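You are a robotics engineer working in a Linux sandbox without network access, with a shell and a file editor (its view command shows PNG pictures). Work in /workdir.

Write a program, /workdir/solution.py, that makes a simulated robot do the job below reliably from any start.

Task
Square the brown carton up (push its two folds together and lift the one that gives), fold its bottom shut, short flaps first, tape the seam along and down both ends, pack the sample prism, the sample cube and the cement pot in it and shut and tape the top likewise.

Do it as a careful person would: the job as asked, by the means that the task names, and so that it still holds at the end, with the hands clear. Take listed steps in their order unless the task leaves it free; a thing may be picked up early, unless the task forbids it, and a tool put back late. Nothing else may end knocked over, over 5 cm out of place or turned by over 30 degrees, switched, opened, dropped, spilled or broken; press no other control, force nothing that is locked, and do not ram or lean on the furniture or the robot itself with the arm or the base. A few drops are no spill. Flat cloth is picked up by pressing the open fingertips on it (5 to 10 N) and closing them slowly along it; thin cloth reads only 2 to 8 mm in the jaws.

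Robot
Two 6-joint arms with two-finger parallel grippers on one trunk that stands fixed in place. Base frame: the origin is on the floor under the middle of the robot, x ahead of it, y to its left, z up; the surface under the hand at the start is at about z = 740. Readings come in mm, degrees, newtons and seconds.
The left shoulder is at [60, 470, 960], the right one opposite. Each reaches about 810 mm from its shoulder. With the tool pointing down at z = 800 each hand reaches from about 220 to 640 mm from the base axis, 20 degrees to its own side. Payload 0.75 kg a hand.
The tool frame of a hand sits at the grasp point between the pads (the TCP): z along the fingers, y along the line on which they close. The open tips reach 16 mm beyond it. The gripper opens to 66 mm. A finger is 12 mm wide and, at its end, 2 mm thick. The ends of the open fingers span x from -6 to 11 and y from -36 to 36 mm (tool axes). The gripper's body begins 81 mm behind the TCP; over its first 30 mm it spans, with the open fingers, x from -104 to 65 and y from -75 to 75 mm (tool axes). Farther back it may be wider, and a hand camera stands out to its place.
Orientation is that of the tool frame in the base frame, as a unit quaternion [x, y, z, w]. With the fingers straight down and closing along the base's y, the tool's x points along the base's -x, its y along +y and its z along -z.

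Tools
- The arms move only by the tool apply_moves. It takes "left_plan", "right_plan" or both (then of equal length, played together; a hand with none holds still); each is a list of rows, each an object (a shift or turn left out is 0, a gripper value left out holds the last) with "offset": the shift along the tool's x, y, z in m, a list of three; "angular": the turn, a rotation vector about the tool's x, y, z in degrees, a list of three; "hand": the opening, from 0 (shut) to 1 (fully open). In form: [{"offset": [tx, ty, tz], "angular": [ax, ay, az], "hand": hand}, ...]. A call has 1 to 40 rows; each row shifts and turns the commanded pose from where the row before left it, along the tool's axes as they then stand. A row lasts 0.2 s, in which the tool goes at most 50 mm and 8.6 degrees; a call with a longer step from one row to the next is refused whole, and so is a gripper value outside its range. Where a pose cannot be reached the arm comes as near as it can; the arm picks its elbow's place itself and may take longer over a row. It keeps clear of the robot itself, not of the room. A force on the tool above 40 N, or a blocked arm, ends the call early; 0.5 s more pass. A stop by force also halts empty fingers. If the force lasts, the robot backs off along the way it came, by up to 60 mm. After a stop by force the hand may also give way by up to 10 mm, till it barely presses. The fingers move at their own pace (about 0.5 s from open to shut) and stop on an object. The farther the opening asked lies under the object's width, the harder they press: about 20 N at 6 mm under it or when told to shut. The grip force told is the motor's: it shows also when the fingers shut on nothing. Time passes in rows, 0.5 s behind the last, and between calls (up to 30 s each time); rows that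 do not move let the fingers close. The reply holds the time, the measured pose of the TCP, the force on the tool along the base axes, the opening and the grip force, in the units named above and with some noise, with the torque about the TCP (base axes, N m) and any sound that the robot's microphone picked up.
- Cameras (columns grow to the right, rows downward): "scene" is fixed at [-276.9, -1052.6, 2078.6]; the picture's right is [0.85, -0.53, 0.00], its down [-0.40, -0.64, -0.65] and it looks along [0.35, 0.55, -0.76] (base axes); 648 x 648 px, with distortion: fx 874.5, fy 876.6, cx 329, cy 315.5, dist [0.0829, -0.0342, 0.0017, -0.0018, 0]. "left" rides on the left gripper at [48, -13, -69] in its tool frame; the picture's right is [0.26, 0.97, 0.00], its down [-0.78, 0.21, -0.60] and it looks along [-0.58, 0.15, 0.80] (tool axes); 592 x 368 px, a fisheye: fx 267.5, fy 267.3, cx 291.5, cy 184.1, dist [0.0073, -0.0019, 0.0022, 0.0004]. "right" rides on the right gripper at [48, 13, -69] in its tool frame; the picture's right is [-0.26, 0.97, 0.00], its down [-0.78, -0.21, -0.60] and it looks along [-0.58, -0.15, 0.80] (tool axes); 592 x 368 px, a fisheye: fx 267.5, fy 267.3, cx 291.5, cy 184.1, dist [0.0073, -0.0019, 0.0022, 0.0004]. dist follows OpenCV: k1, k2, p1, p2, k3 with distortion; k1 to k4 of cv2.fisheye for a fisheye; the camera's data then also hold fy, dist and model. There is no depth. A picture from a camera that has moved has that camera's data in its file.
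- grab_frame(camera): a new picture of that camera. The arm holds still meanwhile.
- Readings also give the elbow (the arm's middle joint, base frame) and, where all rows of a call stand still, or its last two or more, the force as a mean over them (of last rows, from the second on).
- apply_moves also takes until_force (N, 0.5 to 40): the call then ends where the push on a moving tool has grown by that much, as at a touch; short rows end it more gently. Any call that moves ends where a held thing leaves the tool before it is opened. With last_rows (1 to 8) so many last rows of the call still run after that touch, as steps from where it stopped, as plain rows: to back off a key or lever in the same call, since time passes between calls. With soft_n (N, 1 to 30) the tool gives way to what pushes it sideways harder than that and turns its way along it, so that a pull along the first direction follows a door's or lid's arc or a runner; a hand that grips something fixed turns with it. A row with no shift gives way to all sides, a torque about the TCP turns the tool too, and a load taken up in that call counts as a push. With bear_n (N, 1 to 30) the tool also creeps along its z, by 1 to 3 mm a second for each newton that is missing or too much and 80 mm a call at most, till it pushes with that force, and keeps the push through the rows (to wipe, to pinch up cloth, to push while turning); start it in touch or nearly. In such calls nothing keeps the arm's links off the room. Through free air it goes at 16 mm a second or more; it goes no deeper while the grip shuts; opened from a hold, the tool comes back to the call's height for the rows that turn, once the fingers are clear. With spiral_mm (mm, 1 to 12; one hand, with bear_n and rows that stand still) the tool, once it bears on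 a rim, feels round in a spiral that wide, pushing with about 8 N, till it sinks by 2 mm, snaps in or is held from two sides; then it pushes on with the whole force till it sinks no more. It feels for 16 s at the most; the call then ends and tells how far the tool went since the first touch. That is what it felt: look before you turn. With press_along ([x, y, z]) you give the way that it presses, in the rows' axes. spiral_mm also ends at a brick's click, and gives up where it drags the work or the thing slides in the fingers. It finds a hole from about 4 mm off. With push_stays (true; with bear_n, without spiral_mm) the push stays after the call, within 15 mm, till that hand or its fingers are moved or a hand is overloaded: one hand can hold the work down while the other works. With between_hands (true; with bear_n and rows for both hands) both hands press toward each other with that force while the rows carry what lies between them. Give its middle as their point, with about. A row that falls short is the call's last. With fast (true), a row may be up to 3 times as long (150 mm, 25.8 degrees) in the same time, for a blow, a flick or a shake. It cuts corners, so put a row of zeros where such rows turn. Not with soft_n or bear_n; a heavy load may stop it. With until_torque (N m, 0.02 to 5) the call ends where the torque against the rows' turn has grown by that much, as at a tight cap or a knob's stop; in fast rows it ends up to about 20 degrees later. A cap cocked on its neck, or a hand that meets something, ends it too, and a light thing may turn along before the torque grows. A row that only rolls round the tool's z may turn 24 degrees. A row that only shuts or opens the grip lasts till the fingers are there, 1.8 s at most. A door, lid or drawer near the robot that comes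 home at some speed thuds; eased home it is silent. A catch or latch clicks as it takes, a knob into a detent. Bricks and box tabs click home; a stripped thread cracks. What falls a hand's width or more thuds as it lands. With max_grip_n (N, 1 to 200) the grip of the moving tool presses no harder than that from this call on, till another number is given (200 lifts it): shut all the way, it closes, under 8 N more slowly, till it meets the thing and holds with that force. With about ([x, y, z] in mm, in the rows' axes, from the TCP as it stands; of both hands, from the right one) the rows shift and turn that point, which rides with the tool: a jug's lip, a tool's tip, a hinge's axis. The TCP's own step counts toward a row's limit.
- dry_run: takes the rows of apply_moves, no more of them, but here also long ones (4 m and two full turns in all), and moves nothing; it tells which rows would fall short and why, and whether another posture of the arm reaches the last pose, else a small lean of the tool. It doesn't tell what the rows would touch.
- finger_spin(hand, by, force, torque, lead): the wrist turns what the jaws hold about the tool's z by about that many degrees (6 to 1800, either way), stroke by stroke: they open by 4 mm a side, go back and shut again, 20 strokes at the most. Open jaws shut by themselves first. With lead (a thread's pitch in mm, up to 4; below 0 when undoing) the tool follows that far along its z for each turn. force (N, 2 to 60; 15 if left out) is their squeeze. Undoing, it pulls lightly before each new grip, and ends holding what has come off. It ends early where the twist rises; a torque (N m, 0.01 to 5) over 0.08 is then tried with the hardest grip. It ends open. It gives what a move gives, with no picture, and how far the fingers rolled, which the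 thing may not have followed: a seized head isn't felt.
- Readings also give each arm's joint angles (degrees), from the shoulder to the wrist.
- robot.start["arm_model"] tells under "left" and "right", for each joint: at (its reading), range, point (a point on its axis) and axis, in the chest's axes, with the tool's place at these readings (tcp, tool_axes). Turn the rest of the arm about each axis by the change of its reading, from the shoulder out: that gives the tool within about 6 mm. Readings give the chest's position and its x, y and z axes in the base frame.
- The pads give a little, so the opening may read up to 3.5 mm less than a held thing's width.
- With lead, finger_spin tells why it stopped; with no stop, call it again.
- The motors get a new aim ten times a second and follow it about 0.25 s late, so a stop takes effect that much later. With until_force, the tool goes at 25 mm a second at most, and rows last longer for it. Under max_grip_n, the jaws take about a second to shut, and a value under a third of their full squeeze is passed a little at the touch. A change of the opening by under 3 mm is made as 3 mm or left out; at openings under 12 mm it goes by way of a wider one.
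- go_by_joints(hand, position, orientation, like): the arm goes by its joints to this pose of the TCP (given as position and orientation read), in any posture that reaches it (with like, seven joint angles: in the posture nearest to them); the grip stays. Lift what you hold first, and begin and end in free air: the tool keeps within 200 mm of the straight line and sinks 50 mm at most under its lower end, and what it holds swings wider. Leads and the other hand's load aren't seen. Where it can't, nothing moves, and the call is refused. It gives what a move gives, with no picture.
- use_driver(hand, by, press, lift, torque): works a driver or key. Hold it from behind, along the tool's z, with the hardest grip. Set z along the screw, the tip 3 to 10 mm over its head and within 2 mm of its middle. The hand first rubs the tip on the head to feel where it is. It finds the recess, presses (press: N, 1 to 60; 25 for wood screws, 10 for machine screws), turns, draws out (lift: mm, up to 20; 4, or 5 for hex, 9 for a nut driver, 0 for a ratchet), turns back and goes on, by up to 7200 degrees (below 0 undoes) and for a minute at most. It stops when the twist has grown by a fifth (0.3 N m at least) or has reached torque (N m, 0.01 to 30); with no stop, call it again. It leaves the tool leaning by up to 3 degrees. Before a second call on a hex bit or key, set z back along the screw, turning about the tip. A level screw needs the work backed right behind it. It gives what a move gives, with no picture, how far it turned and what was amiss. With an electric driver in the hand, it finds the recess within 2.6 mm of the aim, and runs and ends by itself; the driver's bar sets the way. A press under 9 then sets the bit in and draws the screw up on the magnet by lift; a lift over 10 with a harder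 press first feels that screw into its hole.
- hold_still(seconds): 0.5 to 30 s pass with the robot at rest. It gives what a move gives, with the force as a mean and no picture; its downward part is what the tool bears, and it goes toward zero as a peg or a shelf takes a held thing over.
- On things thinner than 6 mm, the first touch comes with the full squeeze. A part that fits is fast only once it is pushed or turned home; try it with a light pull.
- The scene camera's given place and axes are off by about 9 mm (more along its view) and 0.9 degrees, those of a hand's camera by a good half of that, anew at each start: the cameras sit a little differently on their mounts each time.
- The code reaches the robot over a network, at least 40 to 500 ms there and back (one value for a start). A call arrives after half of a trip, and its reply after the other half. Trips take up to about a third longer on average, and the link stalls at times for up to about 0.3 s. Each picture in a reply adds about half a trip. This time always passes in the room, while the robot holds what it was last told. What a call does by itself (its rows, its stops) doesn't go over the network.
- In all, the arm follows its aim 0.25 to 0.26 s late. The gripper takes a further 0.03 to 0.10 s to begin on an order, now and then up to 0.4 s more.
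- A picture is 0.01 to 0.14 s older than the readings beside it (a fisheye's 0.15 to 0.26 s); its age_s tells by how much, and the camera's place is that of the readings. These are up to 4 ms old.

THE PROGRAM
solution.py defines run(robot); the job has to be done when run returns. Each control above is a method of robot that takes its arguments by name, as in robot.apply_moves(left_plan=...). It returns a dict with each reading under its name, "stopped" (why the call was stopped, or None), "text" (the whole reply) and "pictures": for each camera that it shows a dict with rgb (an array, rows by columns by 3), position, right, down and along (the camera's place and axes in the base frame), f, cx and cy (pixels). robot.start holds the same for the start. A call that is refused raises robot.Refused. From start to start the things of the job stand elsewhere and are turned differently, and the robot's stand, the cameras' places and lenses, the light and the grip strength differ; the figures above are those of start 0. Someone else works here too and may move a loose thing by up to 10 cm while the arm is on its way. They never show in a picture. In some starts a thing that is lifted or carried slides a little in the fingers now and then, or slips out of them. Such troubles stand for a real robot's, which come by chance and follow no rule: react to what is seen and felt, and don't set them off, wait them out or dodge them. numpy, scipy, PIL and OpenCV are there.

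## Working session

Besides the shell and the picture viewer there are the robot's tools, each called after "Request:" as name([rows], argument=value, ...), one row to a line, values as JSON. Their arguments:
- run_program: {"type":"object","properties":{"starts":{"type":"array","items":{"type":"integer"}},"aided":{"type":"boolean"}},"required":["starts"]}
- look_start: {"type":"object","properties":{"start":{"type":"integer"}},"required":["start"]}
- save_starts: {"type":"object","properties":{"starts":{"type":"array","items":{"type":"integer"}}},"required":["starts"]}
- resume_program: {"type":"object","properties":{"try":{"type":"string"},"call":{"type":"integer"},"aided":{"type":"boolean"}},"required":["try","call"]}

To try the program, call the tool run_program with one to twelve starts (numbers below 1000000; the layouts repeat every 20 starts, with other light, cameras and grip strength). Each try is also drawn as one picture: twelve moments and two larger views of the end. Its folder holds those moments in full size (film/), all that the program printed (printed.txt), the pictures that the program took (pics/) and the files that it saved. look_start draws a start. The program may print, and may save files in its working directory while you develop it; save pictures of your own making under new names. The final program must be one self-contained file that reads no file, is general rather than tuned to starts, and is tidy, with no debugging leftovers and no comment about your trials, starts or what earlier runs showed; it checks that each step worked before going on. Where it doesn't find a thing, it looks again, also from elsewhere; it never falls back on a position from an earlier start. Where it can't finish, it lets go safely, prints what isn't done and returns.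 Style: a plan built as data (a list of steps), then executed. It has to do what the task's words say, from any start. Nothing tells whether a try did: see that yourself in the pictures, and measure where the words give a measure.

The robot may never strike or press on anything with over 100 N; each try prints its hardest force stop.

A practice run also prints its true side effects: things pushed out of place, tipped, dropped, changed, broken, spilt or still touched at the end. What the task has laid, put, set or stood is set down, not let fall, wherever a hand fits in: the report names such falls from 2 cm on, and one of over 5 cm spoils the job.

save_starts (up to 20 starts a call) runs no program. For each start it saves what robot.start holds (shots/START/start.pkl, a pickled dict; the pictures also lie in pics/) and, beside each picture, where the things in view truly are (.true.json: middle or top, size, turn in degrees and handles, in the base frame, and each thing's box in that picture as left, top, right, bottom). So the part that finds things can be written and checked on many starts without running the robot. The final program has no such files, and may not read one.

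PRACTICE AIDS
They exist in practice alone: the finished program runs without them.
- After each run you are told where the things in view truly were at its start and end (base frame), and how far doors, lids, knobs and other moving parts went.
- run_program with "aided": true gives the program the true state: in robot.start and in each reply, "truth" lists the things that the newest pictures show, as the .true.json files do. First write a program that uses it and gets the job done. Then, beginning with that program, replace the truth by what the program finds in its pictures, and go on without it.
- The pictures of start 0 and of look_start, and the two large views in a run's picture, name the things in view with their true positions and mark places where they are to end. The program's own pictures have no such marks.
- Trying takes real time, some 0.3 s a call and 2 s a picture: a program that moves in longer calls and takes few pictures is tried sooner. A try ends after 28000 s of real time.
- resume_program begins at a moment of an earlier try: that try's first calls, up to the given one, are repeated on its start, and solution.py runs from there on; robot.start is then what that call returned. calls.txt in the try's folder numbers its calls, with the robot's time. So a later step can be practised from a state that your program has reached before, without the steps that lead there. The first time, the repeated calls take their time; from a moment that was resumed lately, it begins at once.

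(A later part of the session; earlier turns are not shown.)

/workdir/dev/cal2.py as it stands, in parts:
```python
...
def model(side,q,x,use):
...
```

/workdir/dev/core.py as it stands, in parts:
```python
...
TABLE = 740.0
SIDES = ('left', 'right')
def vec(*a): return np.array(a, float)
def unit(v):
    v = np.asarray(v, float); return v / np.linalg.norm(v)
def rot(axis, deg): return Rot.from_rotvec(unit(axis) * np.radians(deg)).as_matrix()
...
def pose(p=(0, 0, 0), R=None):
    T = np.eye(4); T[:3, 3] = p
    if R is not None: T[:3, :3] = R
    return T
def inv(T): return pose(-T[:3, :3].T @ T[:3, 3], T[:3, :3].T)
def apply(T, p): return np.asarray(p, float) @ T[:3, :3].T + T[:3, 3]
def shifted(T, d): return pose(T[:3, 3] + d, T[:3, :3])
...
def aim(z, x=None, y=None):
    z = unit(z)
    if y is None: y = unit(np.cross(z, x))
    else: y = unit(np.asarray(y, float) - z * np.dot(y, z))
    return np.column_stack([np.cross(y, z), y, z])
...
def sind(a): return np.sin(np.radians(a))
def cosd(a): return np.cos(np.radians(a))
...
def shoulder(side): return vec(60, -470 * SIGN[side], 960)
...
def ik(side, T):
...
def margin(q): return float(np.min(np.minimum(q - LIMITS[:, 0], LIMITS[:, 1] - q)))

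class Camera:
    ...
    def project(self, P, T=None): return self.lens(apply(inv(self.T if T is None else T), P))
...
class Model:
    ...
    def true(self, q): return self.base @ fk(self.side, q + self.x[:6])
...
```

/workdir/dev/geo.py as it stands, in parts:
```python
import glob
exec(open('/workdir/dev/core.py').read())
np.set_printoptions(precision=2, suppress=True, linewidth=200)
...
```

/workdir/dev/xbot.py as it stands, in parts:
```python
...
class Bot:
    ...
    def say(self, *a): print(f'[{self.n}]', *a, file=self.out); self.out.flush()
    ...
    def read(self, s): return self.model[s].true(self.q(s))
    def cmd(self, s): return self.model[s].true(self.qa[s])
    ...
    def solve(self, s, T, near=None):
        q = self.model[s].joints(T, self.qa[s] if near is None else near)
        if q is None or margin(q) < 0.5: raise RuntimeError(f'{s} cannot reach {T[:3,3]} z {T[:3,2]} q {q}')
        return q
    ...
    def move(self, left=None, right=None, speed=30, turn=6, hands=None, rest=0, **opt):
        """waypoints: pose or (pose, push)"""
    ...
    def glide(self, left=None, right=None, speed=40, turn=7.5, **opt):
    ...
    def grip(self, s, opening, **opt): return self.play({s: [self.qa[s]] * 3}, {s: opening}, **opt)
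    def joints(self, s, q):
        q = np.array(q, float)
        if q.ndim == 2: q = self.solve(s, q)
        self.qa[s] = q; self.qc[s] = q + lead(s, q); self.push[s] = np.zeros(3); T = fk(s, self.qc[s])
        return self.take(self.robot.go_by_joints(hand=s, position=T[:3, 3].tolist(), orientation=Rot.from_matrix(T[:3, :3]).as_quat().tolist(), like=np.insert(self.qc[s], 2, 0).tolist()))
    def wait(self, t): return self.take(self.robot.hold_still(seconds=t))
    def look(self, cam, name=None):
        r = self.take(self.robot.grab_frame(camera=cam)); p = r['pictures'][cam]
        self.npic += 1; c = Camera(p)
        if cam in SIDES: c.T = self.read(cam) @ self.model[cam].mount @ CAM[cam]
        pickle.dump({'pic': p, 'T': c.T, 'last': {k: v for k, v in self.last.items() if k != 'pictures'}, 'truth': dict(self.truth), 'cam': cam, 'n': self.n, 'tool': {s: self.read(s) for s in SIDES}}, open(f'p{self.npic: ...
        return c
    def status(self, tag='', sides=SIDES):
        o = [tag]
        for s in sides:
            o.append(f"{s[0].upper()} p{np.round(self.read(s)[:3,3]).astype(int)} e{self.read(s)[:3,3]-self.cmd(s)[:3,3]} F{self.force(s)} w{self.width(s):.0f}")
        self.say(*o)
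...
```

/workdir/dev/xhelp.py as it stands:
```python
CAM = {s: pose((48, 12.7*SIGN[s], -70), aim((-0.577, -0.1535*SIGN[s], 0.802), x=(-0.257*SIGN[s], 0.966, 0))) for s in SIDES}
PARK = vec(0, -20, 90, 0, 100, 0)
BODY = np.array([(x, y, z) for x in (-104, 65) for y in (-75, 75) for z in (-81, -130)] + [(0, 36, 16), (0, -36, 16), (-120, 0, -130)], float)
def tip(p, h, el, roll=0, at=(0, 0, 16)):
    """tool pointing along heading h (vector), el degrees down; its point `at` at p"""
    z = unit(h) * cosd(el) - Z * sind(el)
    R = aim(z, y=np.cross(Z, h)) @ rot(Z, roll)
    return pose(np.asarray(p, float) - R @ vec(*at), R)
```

```bash
/workdir/dev/lg | cut -c1-90
```

```text
[25]   carton [400.0, -166.0, 743.0] -91.0 0 walls 88.3 bot LRFB [0, 0, 0, 0] top [0, 0, 0
[26]   carton [400.0, -166.0, 742.0] -91.0 0 walls 87.8 bot LRFB [0, 0, 0, 0] top [0, 0, 0
[27] th90 R p[ 398 -300  928] e[ 0.2 -2.8  1.9] F[-2.2 -2.6  8.7] w0
[27]   carton [400.0, -166.0, 742.0] -91.0 0 walls 89.2 bot LRFB [0, 0, 0, 0] top [0, 0, 0
[28] th100 R p[ 398 -268  926] e[ 0.6 -0.1  2.3] F[-1.9 -1.   6.7] w0
[28]   carton [400.0, -166.0, 742.0] -91.0 0 walls 100.1 bot LRFB [0, 0, 0, 0] top [0, 0, 
[29] th110 R p[ 397 -241  919] e[-0.2 -1.5  2.9] F[-2.1 -2.   2.8] w0
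[29]   carton [400.0, -166.0, 742.0] -91.0 0 walls 109.4 bot LRFB [0, 0, 0, 0] top [0, 0, 
[30] back th100 R p[ 401 -265  926] e[3.7 2.3 0.1] F[3.6 1.3 1.1] w0
[30]   carton [400.0, -166.0, 742.0] -91.0 0 walls 101.0 bot LRFB [0, 0, 0, 0] top [0, 0, 
[31] back th90 R p[ 402 -296  929] e[4.1 1.6 0.6] F[3.5 0.4 1.7] w0
[31]   carton [400.0, -166.0, 742.0] -91.0 0 walls 90.6 bot LRFB [0, 0, 0, 0] top [0, 0, 0
[32] back th80 R p[ 400 -327  926] e[2.9 0.2 0.2] F[ 2.   0.2 -0.1] w0
[32]   carton [400.0, -166.0, 742.0] -91.0 0 walls 80.0 bot LRFB [0, 0, 0, 0] top [0, 0, 0
[35] th110 R p[ 398 -237  926] e[ 0.6  2.3 10.2] F[-5.7 -4.1 13.3] w0
[35]   carton [401.0, -85.0, 742.0] -89.0 0 walls 83.2 bot LRFB [0, 0, 0, 0] top [0, 0, 0,
[36] th120 R p[ 398 -202  927] e[ 0.8  9.9 24.2] F[-5.8 -1.  21. ] w0
[36]   carton [401.0, -85.0, 742.0] -89.0 0 walls 94.8 bot LRFB [1, 0, 0, 0] top [0, 0, 0,
[37] th130 R p[ 398 -170  921] e[ 0.5 17.8 34.7] F[-5.2  2.9 26.6] w0
[37]   carton [401.0, -85.0, 742.0] -89.0 0 walls 106.2 bot LRFB [2, 0, 0, 0] top [0, 0, 0
[38] back th120 R p[ 399 -194  926] e[ 1.4 17.7 21.4] F[-1.7  3.4 18.6] w0
[38]   carton [401.0, -86.0, 742.0] -89.0 0 walls 98.0 bot LRFB [1, 0, 0, 0] top [0, 0, 0,
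[39] back th110 R p[ 401 -232  927] e[3.1 6.  9.6] F[-0.5 -0.5 10.8] w0
[39]   carton [401.0, -86.0, 742.0] -89.0 0 walls 84.7 bot LRFB [1, 0, 0, 0] top [0, 0, 0,
[40] back th100 R p[ 400 -267  922] e[ 2.6  0.2 -3.4] F[ 4.2  1.2 -1.8] w0
[40]   carton [401.0, -86.0, 742.0] -89.0 0 walls 72.6 bot LRFB [1, 0, 0, 0] top [0, 0, 0,
[41] back th90 R p[ 400 -296  926] e[ 2.6  0.9 -2.1] F[ 3.9  1.1 -1.6] w0
[41]   carton [401.0, -86.0, 742.0] -89.0 0 walls 47.2 bot LRFB [1, 0, 0, 0] top [0, 0, 0,
[42] back th80 R p[ 398 -326  921] e[ 0.8  0.7 -4.1] F[ 3.6  0.9 -1.9] w0
[42]   carton [401.0, -86.0, 742.0] -89.0 0 walls 47.2 bot LRFB [1, 0, 0, 0] top [0, 0, 0,
[45] th130 R p[ 396 -190  887] e[-1.3 -2.1  0.3] F[-3.1 -1.9  1. ] w0
[45]   carton [401.0, -85.0, 742.0] -89.0 0 walls 47.0 bot LRFB [1, 0, 0, 0] top [0, 0, 0,
[46] th140 R p[ 396 -169  866] e[-1.8 -2.3  0.4] F[-2.8 -2.1  1.2] w0
[46]   carton [401.0, -68.0, 742.0] -89.0 0 walls 37.5 bot LRFB [1, 0, 0, 0] top [0, 0, 0,
[47] th150 R p[ 397 -153  842] e[-0.6 -2.5  0.7] F[-2.2 -2.3  2. ] w0
[47]   carton [400.0, -59.0, 742.0] -87.0 0 walls 27.9 bot LRFB [1, 0, 0, 0] top [0, 0, 0,
[48] back th140 R p[ 398 -164  859] e[ 0.4  1.7 -7.4] F[ 3.5  2.5 -2.7] w0
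[48]   carton [400.0, -59.0, 742.0] -87.0 0 walls 27.7 bot LRFB [1, 0, 0, 0] top [0, 0, 0,
[49] back th130 R p[ 398 -186  883] e[ 0.3  1.1 -4.9] F[ 3.8  2.2 -1.6] w0
[49]   carton [400.0, -59.0, 742.0] -87.0 0 walls 27.7 bot LRFB [1, 0, 0, 0] top [0, 0, 0,
[50] back th120 R p[ 398 -210  899] e[ 0.7  1.3 -6.5] F[ 3.2  1.5 -2.4] w0
[50]   carton [400.0, -59.0, 742.0] -87.0 0 walls 27.7 bot LRFB [1, 0, 0, 0] top [0, 0, 0,
[51] back th110 R p[ 400 -237  913] e[ 2.2  1.2 -4.2] F[ 4.1  1.6 -1.8] w0
[51]   carton [400.0, -59.0, 742.0] -87.0 0 walls 27.7 bot LRFB [1, 0, 0, 0] top [0, 0, 0,
[52] back th100 R p[ 398 -266  922] e[ 0.5  1.6 -3.5] F[ 3.6  1.5 -1.6] w0
[52]   carton [400.0, -59.0, 742.0] -87.0 0 walls 27.7 bot LRFB [1, 0, 0, 0] top [0, 0, 0,
[53] back th90 R p[ 400 -296  925] e[ 2.4  1.1 -3. ] F[ 4.   1.3 -1.3] w0
[53]   carton [400.0, -59.0, 742.0] -87.0 0 walls 27.7 bot LRFB [1, 0, 0, 0] top [0, 0, 0,
[54] back th80 R p[ 400 -325  924] e[ 2.   1.7 -1.7] F[ 3.8  1.1 -1.4] w0
[54]   carton [400.0, -59.0, 742.0] -87.0 0 walls 27.7 bot LRFB [1, 0, 0, 0] top [0, 0, 0,
```

```bash
cd /workdir; cat >> dev/xhelp.py <<'E'
def view(b, s, target, frm, near=None):
    """tool pose whose camera at frm looks at target; best roll for the joints"""
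    z = unit(np.asarray(target, float) - frm); best = None
    for r in range(0, 360, 15):
        R = aim(z, x=np.cross(z, Z) if abs(z[2]) < .99 else X); R = np.column_stack([R[:, 0], R[:, 1], z]) @ rot(Z, r)
        T = pose(frm, R) @ inv(b.model[s].mount @ CAM[s]); low = apply(T, BODY)[:, 2].min()
        for q in ik(s, inv(b.model[s].base) @ T):
            q = q - b.model[s].x[:6]
            if margin(q) < 5 or low < TABLE + 70: continue
            c = np.abs(q - (b.qa[s] if near is None else near)) @ vec(1, 1, 1, 1, 1, .5) - T[2, 3] * 0.5
            if best is None or c < best[0]: best = (c, q)
    if best is None: raise RuntimeError(f'no view {frm}')
    return best[1]
E
cat > dev/x9.py <<'E'
START = 14
def main(b):
    for s in SIDES: b.joints(s, b.q(s) + vec(0, -5, 0, 0, 0, 0))
    g = vec(470, -585, 769)
    for t, f in (((420, -600, 769), (420, -600, 1000)), ((500, -570, 769), (500, -570, 900)), ((350, -630, 769), (350, -630, 900)), ((520, -570, 769), (520, -690, 860)), ((500, -570, 769), (480, -440, 860)), ((350, -630, 769), (340, -500, 850)), ((520, -570, 769), (620, -600, 870)), ((400, -600, 769), (400, -760, 850))):
        b.glide(right=shifted(b.cmd('right'), 60*Z) if b.n > 2 else b.qa['right'])
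        q = view(b, 'right', vec(*t), vec(*f)); T = b.model['right'].true(q)
        b.joints('right', b.solve('right', shifted(T, 60*Z), q)); b.move(right=T, rest=2); b.look('right')
E
dev/go x9.py
```

```text
Traceback (most recent call last):
  File "<string>", line 254, in run
  File "<string>", line 285, in main
  File "<string>", line 277, in view
RuntimeError: no view [ 500. -570.  900.]
```

Request:
run_program(starts=[14])

```text
start 14: the program ran to its end; ended at 8 s after 7 calls; force stops 0; side effects: none; picture: runs/016_start14/film.png
truly, at the start (base frame, mm): brown carton middle [400.0, -165.0, 742.0], turned -90.0 degrees; sample prism middle [536.0, 168.0, 760.0], turned -50.0 degrees; brown carton inside top [350.0, -165.0, 828.0], turned -90.0 degrees; sample cube middle [318.0, 72.0, 765.0], turned -53.0 degrees; cement pot middle [417.0, 162.0, 763.0], turned 175.0 degrees; brown carton back wall middle [400.0, -335.0, 752.0], turned to 178.0 degrees (shut 90.0, open 0.0); brown carton right wall middle [400.0, -370.0, 745.0], turned to 2.0 degrees (shut 90.0, open 0.0); brown carton back top flap middle [499.0, -335.0, 752.0], turned to 0.0 degrees (shut 90.0, open 0.0); brown carton back bottom flap middle [301.0, -335.0, 752.0], turned to 0.0 degrees (shut 90.0, open 0.0); brown carton right top flap middle [495.0, -370.0, 745.0], turned to -0.0 degrees (shut 90.0, open 0.0); brown carton right bottom flap middle [305.0, -370.0, 745.0], turned to -0.0 degrees (shut 90.0, open 0.0); brown carton left wall middle [400.0, -130.0, 749.0], turned to 2.0 degrees (shut 90.0, open 0.0); brown carton front top flap middle [499.0, -165.0, 742.0], turned to 0.0 degrees (shut 90.0, open 0.0); brown carton front bottom flap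 middle [301.0, -165.0, 742.0], turned to 0.0 degrees (shut 90.0, open 0.0); brown carton left top flap middle [495.0, -130.0, 749.0], turned to 0.0 degrees (shut 90.0, open 0.0); brown carton left bottom flap middle [305.0, -130.0, 749.0], turned to 0.0 degrees (shut 90.0, open 0.0)
truly, at the end (base frame, mm): brown carton middle [400.0, -165.0, 742.0], turned -90.0 degrees; sample prism middle [536.0, 168.0, 760.0], turned -50.0 degrees; brown carton inside top [350.0, -165.0, 828.0], turned -90.0 degrees; sample cube middle [318.0, 72.0, 765.0], turned -53.0 degrees; cement pot middle [417.0, 162.0, 763.0], turned 175.0 degrees; blue tape gun middle [414.0, -606.0, 769.0], turned 10.0 degrees; brown carton right wall middle [400.0, -370.0, 745.0], turned to 2.0 degrees (shut 90.0, open 0.0); brown carton right top flap middle [495.0, -370.0, 745.0], turned to -0.0 degrees (shut 90.0, open 0.0); brown carton left bottom flap middle [305.0, -130.0, 749.0], turned to 0.0 degrees (shut 90.0, open 0.0); brown carton right bottom flap middle [305.0, -370.0, 745.0], turned to -0.0 degrees (shut 90.0, open 0.0); brown carton left wall middle [400.0, -130.0, 749.0], turned to 2.0 degrees (shut 90.0, open 0.0); brown carton back wall middle [400.0, -335.0, 752.0], turned to 178.0 degrees (shut 90.0, open 0.0); brown carton back top flap middle [499.0, -335.0, 752.0], turned to 0.0 degrees (shut 90.0, open 0.0); brown carton back bottom flap middle [301.0, -335.0, 752.0], turned to 0.0 degrees (shut 90.0, open 0.0); brown carton front bottom flap middle [301.0, -165.0, 742.0], turned to 0.0 degrees (shut 90.0, open 0.0); brown carton left top flap middle [495.0, -130.0, 749.0], turned to 0.0 degrees (shut 90.0, open 0.0)
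truly, parts that move: brown carton back wall turns from 90 (shut) to 0 (open) degrees: 178 at the start, 178 to 178 on the way, 178 at the end; brown carton right wall turns from 90 (shut) to 0 (open) degrees: 2 at the start, 2 to 2 on the way, 2 at the end; brown carton back top flap turns from 90 (shut) to 0 (open) degrees: 0 at the start, 0 to 0 on the way, 0 at the end; brown carton back bottom flap turns from 90 (shut) to 0 (open) degrees: 0 at the start, 0 to 0 on the way, 0 at the end; brown carton right top flap turns from 90 (shut) to 0 (open) degrees: -0 at the start, -0 to -0 on the way, -0 at the end; brown carton right bottom flap turns from 90 (shut) to 0 (open) degrees: -0 at the start, -0 to -0 on the way, -0 at the end; brown carton left wall turns from 90 (shut) to 0 (open) degrees: 2 at the start, 2 to 2 on the way, 2 at the end; brown carton front top flap turns from 90 (shut) to 0 (open) degrees: 0 at the start, 0 to 0 on the way, 0 at the end
Traceback (most recent call last):
  File "solution.py", line 254, in run
    try: main(b)
         ~~~~^^^
  File "solution.py", line 285, in main
    q = view(b, 'right', vec(*t), vec(*f)); T = b.model['right'].true(q)
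  File "solution.py", line 277, in view
    if best is None: raise RuntimeError(f'no view {frm}')
                     ^^^^^^^^^^^^^^^^^^^^^^^^^^^^^^^^^^^^
RuntimeError: no view [ 500. -570.  900.]
```

```bash
cd /workdir; dev/lg | cut -c1-150; python3 dev/show.py 16 c3
```

```text
[7] Traceback (most recent call last):
  File "solution.py", line 254, in run
    try: main(b)
         ~~~~^^^
  File "solution.py", line 285, in main
    q = view(b, 'right', vec(*t), vec(*f)); T = b.model['right'].true(q)
  File "solution.py", line 277, in view
    if best is None: raise RuntimeError(f'no view {frm}')
                     ^^^^^^^^^^^^^^^^^^^^^^^^^^^^^^^^^^^^
RuntimeError: no view [ 500. -570.  900.]
```

View /workdir/tmp/s.png

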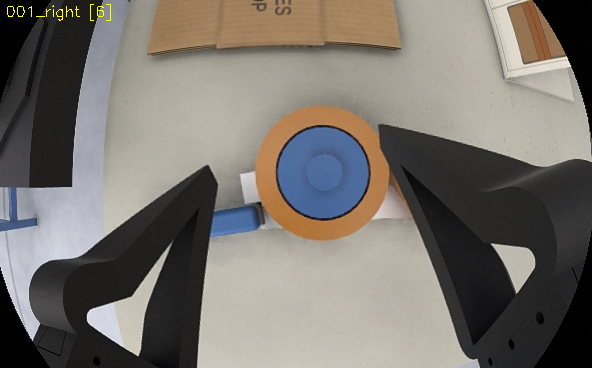

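```bash
cd /workdir; python3 - <<'E'
s=open('dev/xhelp.py').read()
s=s.replace("def view(b, s, target, frm, near=None):","def view(b, s, target, frm, near=None, up=15, floor=70):").replace("@ rot(Z, r)\n","@ rot(Z, r) @ rot(X, -up)\n").replace("TABLE + 70","TABLE + floor")
open('dev/xhelp.py','w').write(s)
E
cat > dev/x9.py <<'E'
START = 14
def main(b):
    for s in SIDES: b.joints(s, b.q(s) + vec(0, -5, 0, 0, 0, 0))
    for t, f in (((420, -600, 769), (420, -600, 1020)), ((510, -570, 769), (510, -570, 930)), ((350, -630, 769), (350, -630, 930)), ((520, -570, 769), (520, -700, 890)), ((510, -570, 769), (490, -440, 890)), ((350, -630, 769), (340, -490, 880)), ((520, -570, 769), (430, -680, 890)), ((400, -600, 769), (400, -780, 880)), ((520, -570, 769), (630, -600, 900))):
        q = view(b, 'right', vec(*t), vec(*f)); T = b.model['right'].true(q)
        if b.n > 2: b.move(right=shifted(b.cmd('right'), 60*Z))
        b.joints('right', b.solve('right', shifted(T, 60*Z), q)); b.move(right=T, rest=2); b.look('right')
E
dev/go x9.py
```

```text
(no output)
```

Request:
run_program(starts=[14])

```text
start 14: the program ran to its end; ended at 46 s after 37 calls; force stops 0; side effects: none; picture: runs/017_start14/film.png
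truly, at the start (base frame, mm): brown carton middle [400.0, -165.0, 742.0], turned -90.0 degrees; sample prism middle [536.0, 168.0, 760.0], turned -50.0 degrees; brown carton inside top [350.0, -165.0, 828.0], turned -90.0 degrees; sample cube middle [318.0, 72.0, 765.0], turned -53.0 degrees; cement pot middle [417.0, 162.0, 763.0], turned 175.0 degrees; brown carton back wall middle [400.0, -335.0, 752.0], turned to 178.0 degrees (shut 90.0, open 0.0); brown carton right wall middle [400.0, -370.0, 745.0], turned to 2.0 degrees (shut 90.0, open 0.0); brown carton back top flap middle [499.0, -335.0, 752.0], turned to 0.0 degrees (shut 90.0, open 0.0); brown carton back bottom flap middle [301.0, -335.0, 752.0], turned to 0.0 degrees (shut 90.0, open 0.0); brown carton right top flap middle [495.0, -370.0, 745.0], turned to -0.0 degrees (shut 90.0, open 0.0); brown carton right bottom flap middle [305.0, -370.0, 745.0], turned to -0.0 degrees (shut 90.0, open 0.0); brown carton left wall middle [400.0, -130.0, 749.0], turned to 2.0 degrees (shut 90.0, open 0.0); brown carton front top flap middle [499.0, -165.0, 742.0], turned to 0.0 degrees (shut 90.0, open 0.0); brown carton front bottom flap middle [301.0, -165.0, 742.0], turned to 0.0 degrees (shut 90.0, open 0.0); brown carton left top flap middle [495.0, -130.0, 749.0], turned to 0.0 degrees (shut 90.0, open 0.0); brown carton left bottom flap middle [305.0, -130.0, 749.0], turned to 0.0 degrees (shut 90.0, open 0.0)
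truly, at the end (base frame, mm): brown carton middle [400.0, -165.0, 742.0], turned -90.0 degrees; sample prism middle [536.0, 168.0, 760.0], turned -50.0 degrees; brown carton inside top [350.0, -165.0, 828.0], turned -90.0 degrees; sample cube middle [318.0, 72.0, 765.0], turned -53.0 degrees; cement pot middle [417.0, 162.0, 763.0], turned 175.0 degrees; blue tape gun middle [414.0, -606.0, 769.0], turned 10.0 degrees; brown carton right top flap middle [495.0, -370.0, 745.0], turned to -0.0 degrees (shut 90.0, open 0.0); brown carton back top flap middle [499.0, -335.0, 752.0], turned to 0.0 degrees (shut 90.0, open 0.0); brown carton right wall middle [400.0, -370.0, 745.0], turned to 2.0 degrees (shut 90.0, open 0.0); brown carton back wall middle [400.0, -335.0, 752.0], turned to 178.0 degrees (shut 90.0, open 0.0); brown carton left bottom flap middle [305.0, -130.0, 749.0], turned to 0.0 degrees (shut 90.0, open 0.0); brown carton left wall middle [400.0, -130.0, 749.0], turned to 2.0 degrees (shut 90.0, open 0.0); brown carton right bottom flap middle [305.0, -370.0, 745.0], turned to -0.0 degrees (shut 90.0, open 0.0); brown carton front bottom flap middle [301.0, -165.0, 742.0], turned to 0.0 degrees (shut 90.0, open 0.0); brown carton left top flap middle [495.0, -130.0, 749.0], turned to 0.0 degrees (shut 90.0, open 0.0); brown carton back bottom flap middle [301.0, -335.0, 752.0], turned to 0.0 degrees (shut 90.0, open 0.0)
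truly, parts that move: brown carton back wall turns from 90 (shut) to 0 (open) degrees: 178 at the start, 178 to 178 on the way, 178 at the end; brown carton right wall turns from 90 (shut) to 0 (open) degrees: 2 at the start, 2 to 2 on the way, 2 at the end; brown carton back top flap turns from 90 (shut) to 0 (open) degrees: 0 at the start, 0 to 0 on the way, 0 at the end; brown carton back bottom flap turns from 90 (shut) to 0 (open) degrees: 0 at the start, 0 to 0 on the way, 0 at the end; brown carton right top flap turns from 90 (shut) to 0 (open) degrees: -0 at the start, -0 to -0 on the way, -0 at the end; brown carton right bottom flap turns from 90 (shut) to 0 (open) degrees: -0 at the start, -0 to -0 on the way, -0 at the end; brown carton left wall turns from 90 (shut) to 0 (open) degrees: 2 at the start, 2 to 2 on the way, 2 at the end; brown carton front top flap turns from 90 (shut) to 0 (open) degrees: 0 at the start, 0 to 0 on the way, 0 at the end
```

```bash
cd /workdir; dev/lg | cut -c1-150; python3 dev/show.py 17 c3
```

```text
(no output)
```

View /workdir/tmp/s.png

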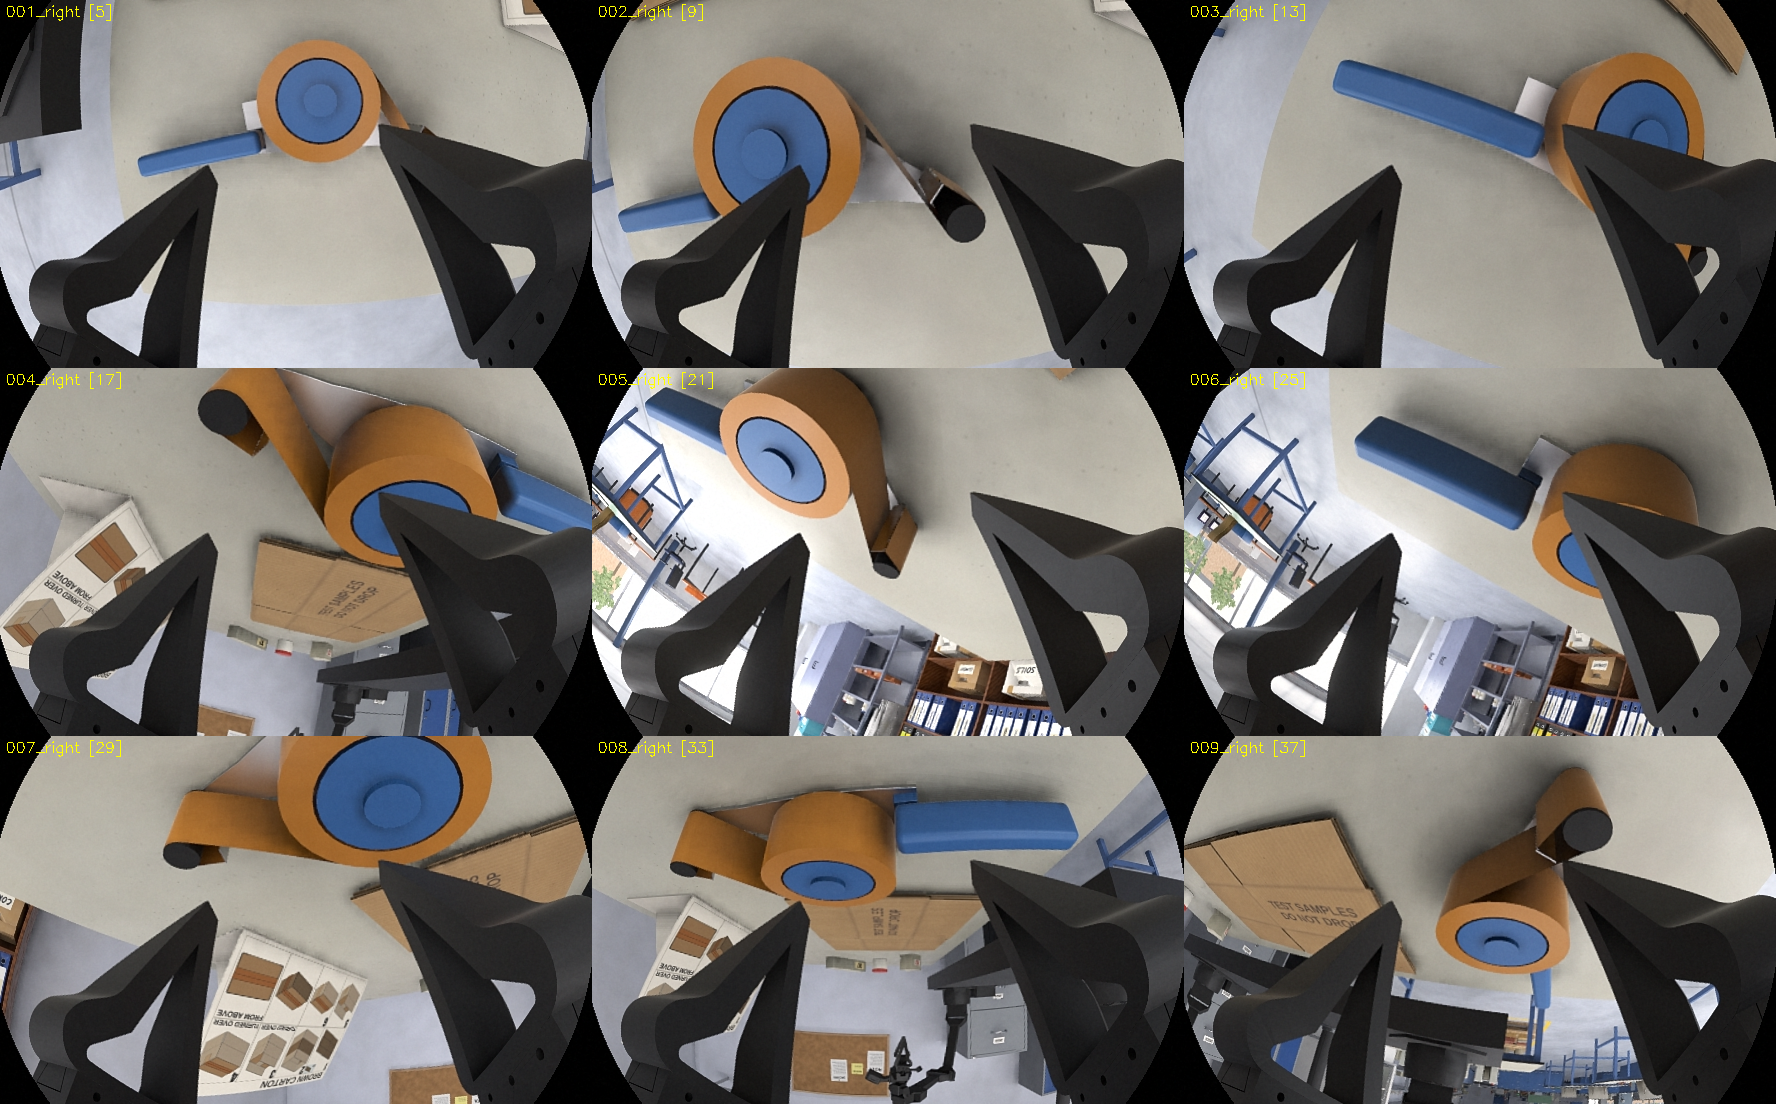

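```bash
cd /workdir; cat > dev/rect.py <<'E'
exec(open('/workdir/dev/core.py').read())
import glob
def load(tr, i):
    e = pickle.load(open(glob.glob(f'/workdir/runs/{tr:03d}_*/p{i:03d}_*.pkl')[0], 'rb')); c = Camera(e['pic']); c.T = e['T']; return c, e
def rectify(c, F, xr, yr, s, z=0, grid=20):
    xs = np.arange(xr[0], xr[1], 1/s); ys = np.arange(yr[1], yr[0], -1/s)
    P = np.stack([*np.meshgrid(xs, ys), np.full((len(ys), len(xs)), z)], -1)
    uv = c.project(apply(F, P)).astype(np.float32)
    im = cv2.remap(c.rgb[:, :, ::-1], uv[..., 0], uv[..., 1], cv2.INTER_CUBIC).copy()
    if grid:
        for x in range(int(np.ceil(xr[0]/grid))*grid, xr[1], grid):
            im[:, int((x-xr[0])*s)] = im[:, int((x-xr[0])*s)]//2 + 100; cv2.putText(im, str(x), (int((x-xr[0])*s)+2, 12), 0, .4, (0,255,255))
        for y in range(int(np.ceil((yr[0]+1)/grid))*grid, yr[1], grid):
            im[int((yr[1]-y)*s)] = im[int((yr[1]-y)*s)]//2 + 100; cv2.putText(im, str(y), (2, int((yr[1]-y)*s)-2), 0, .4, (0,255,255))
    return im
E
cat > tmp/a.py <<'E'
exec(open('/workdir/dev/rect.py').read())
F = pose((414,-606,740), rot(Z,10))
ims=[rectify(load(17,2)[0],F,(-40,170),(-70,80),5,z=54), rectify(load(17,3)[0],F,(-170,40),(-60,30),5,z=46)]
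cv2.imwrite('/workdir/tmp/s.png', np.vstack(ims))
E
python3 tmp/a.py
```

```text
(no output)
```

View /workdir/tmp/s.png

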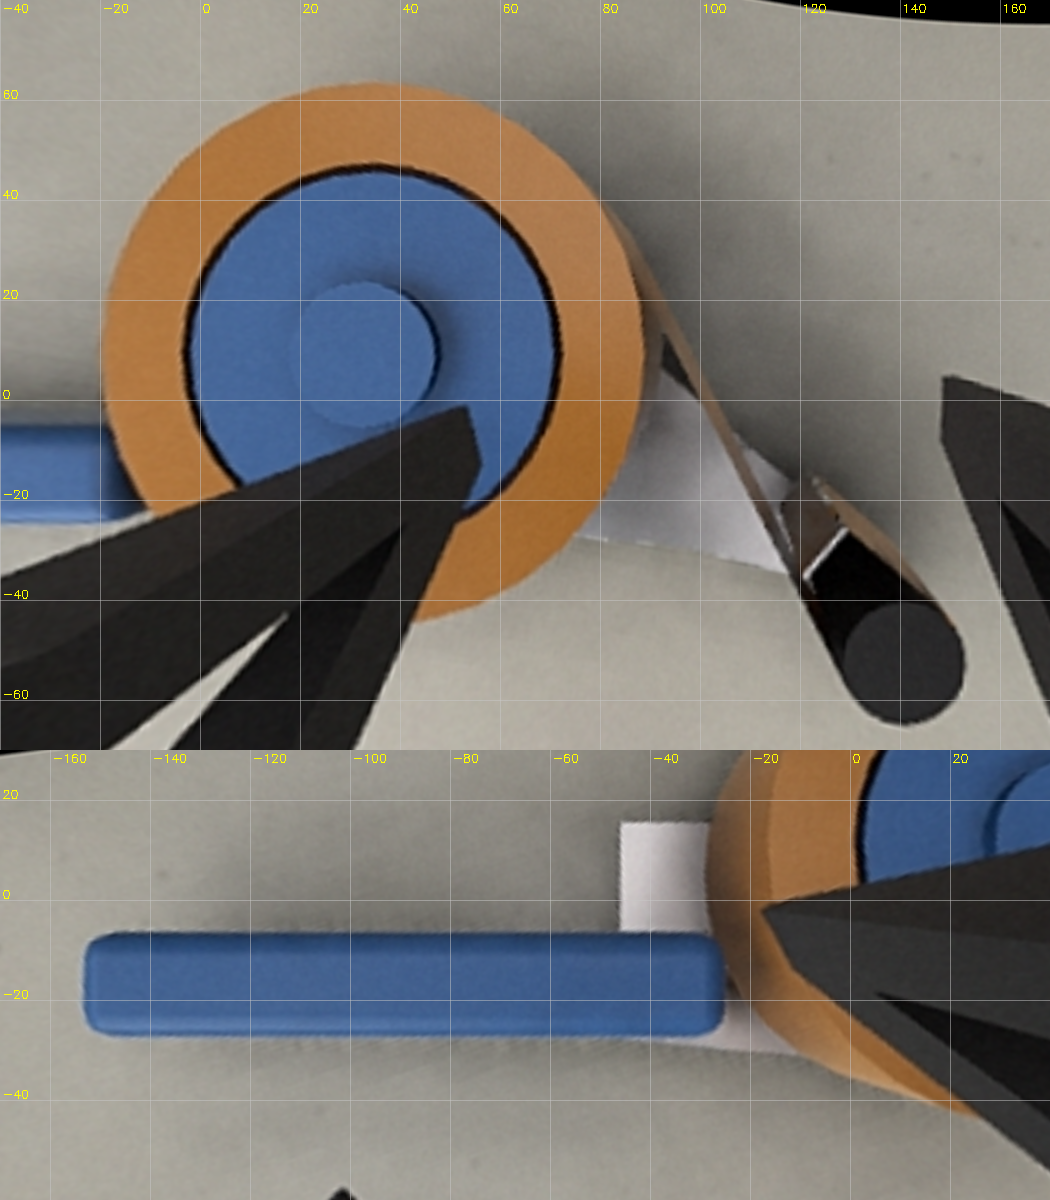

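```bash
cd /workdir
cat > tmp/a.py <<'E'
exec(open('/workdir/dev/core.py').read())
import glob
ims=[]
for S in range(20):
    th={}
    for f in glob.glob(f'/workdir/shots/{S}/pics/*.true.json'):
        d=json.load(open(f)); d=d if isinstance(d,list) else d.get('things',d)
        for t in d: th[t['name']]=t
    im=np.full((330,480,3),255,np.uint8); k=0.33
    px=lambda p:(int(150-p[1]*k+30),int(320-p[0]*k))
    for g in range(-800,500,100): cv2.line(im,px((0,g)),px((950,g)),(230,230,230) if g else (150,150,150))
    for g in range(0,1000,100): cv2.line(im,px((g,-900)),px((g,500)),(230,230,230))
    cv2.line(im,px((160,-700)),px((160,700)),(0,0,0))
    for s in SIDES:
        cv2.circle(im,px(shoulder(s)),int(605*k),(0,180,0)); cv2.circle(im,px(shoulder(s)),4,(0,0,0),-1)
    def box(c,yaw,x0,x1,y0,y1,col):
        F=pose((*c[:2],0),rot(Z,yaw)); cv2.polylines(im,[np.array([px(apply(F,(a,b,0))) for a,b in((x0,y0),(x1,y0),(x1,y1),(x0,y1))])],True,col,1)
    o=[]
    for n,t in th.items():
        if n=='brown carton': box(t['centre'],t['yaw'],-120,290,-142,142,(30,90,160)); box(t['centre'],t['yaw'],-120,120,-55,55,(30,90,160))
        elif 'carton' not in n:
            s=t['size']; box(t['centre'],t['yaw'],-s[0]/2,s[0]/2,-s[1]/2,s[1]/2,(200,0,0)); o.append(n)
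    cv2.putText(im,str(S),(5,15),0,.5,(0,0,0)); ims.append(im)
print(o)
cv2.imwrite('/workdir/tmp/s.png',np.vstack([np.hstack(ims[i:i+4]) for i in range(0,20,4)]))
E
python3 tmp/a.py
```

```text
['sample prism', 'sample cube', 'cement pot', 'blue tape gun']
```

View /workdir/tmp/s.png

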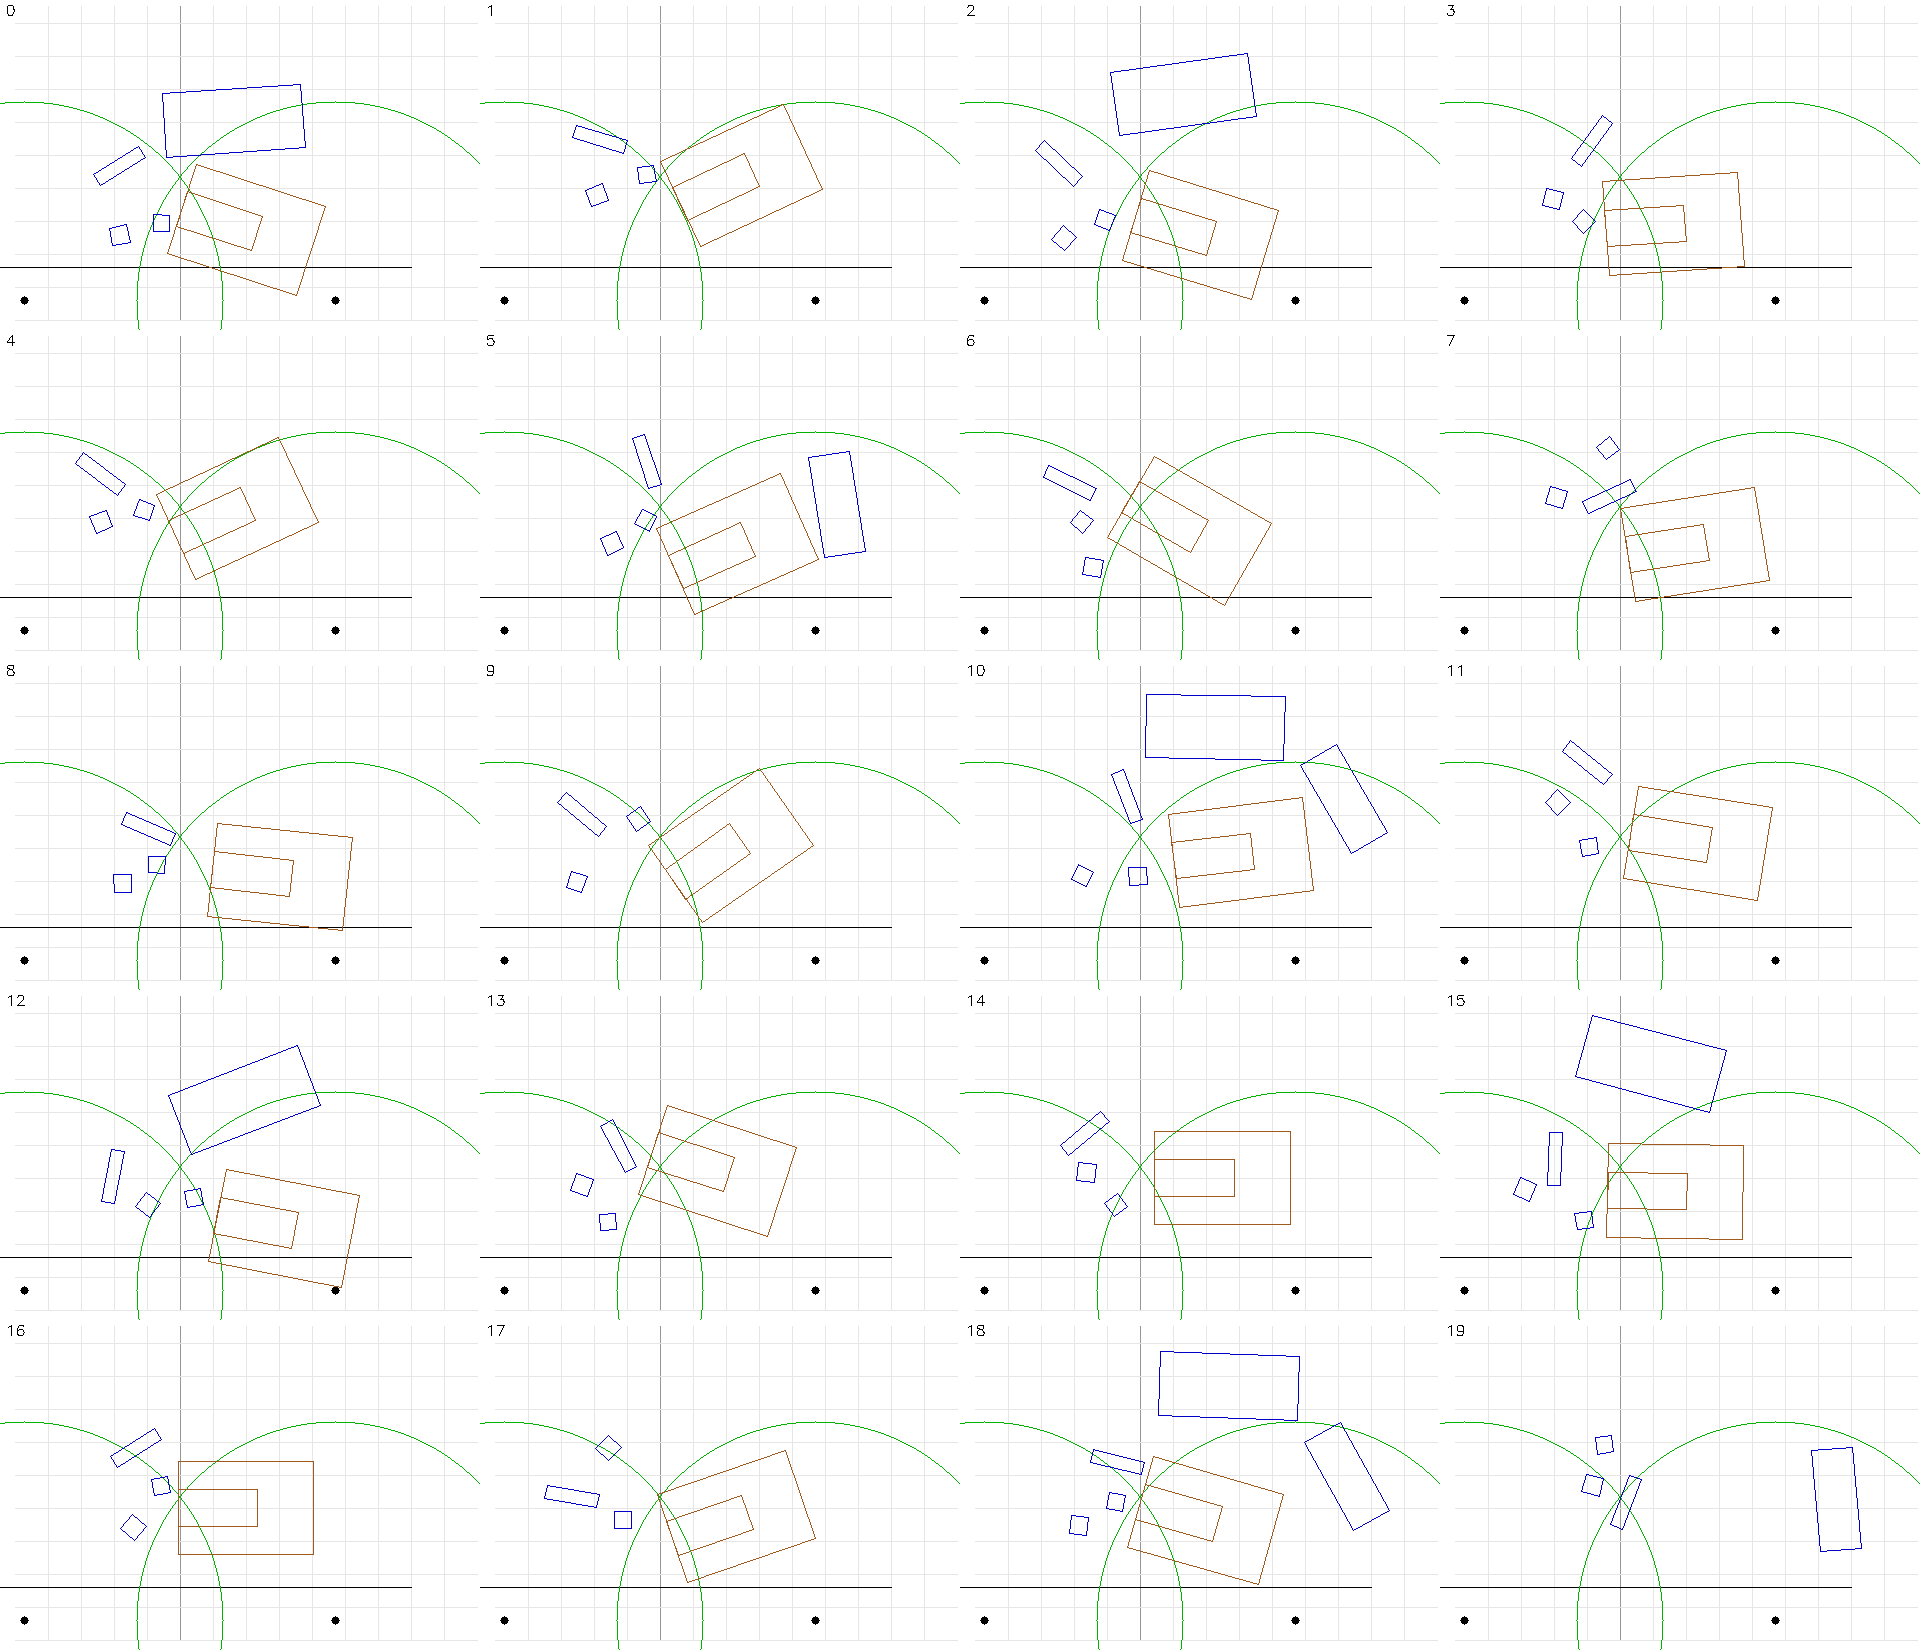

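```bash
cd /workdir; cat >> dev/xhelp.py <<'E'
ROLLER = vec(141, -52, 29)
def gunpose(p, d, gamma):
    r = -unit(d); gz = np.cross(r, Z); gx = cosd(gamma) * r + sind(gamma) * Z
    R = np.column_stack([gx, np.cross(gz, gx), gz])
    return pose(np.asarray(p, float) - R @ ROLLER, R)
def gunsay(b, tag=''):
    g = b.truth.get('blue tape gun'); G = b.read('right') @ b.mem['hold']
    b.say(tag, 'gun', {k: v for k, v in g.items() if k in ('centre', 'yaw', 'tilt', 'handles', 'time')}, 'model', apply(G, (0, 0, 29)), apply(G, (-93, -17, 29)))
E
cat > dev/x10.py <<'E'
START = 14
def main(b):
    for s in SIDES: b.joints(s, b.q(s) + vec(0, -5, 0, 0, 0, 0))
    G = pose((414, -606, 740), rot(Z, 10)); gx = G[:3, 0]
    T = tip(apply(G, (-60, -17, 22)), gx, 72, at=(2, 0, 0))
    b.glide(right=shifted(T, 120*Z), left=view(b, 'left', vec(400, -450, 850), vec(400, -50, 980))); b.move(right=T, rest=2); b.status('at', ['right'])
    b.look('right'); b.look('scene')
    b.grip('right', 0); b.wait(1); b.status('shut', ['right'])
    b.mem['hold'] = inv(b.read('right')) @ G; gunsay(b)
    b.move(right=shifted(T, 100*Z), speed=15, rest=2); b.wait(1); b.status('up', ['right']); b.look('right'); b.look('left'); gunsay(b)
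    b.say(b.last['right_moment'])
    W = lambda p, g: gunpose(p, -X, g) @ inv(b.mem['hold'])
    b.move(right=[shifted(T, 200*Z), W((560, -560, 830), -45)], speed=20, turn=4, rest=2); b.status('turned', ['right']); b.look('right'); b.look('left'); b.look('scene'); gunsay(b)
    for z in (770, 760, 750, 745, 740):
        b.move(right=W((560, -560, z), -45), speed=8, rest=3); b.status(f'z{z}', ['right']); gunsay(b)
    b.look('right'); b.look('left'); b.look('scene')
    for x in (540, 520, 480, 440):
        b.move(right=W((x, -560, 740), -45), speed=8, rest=3); b.status(f'x{x}', ['right']); gunsay(b)
    b.look('right'); b.look('left'); b.look('scene')
E
dev/go x10.py
```

```text
(no output)
```

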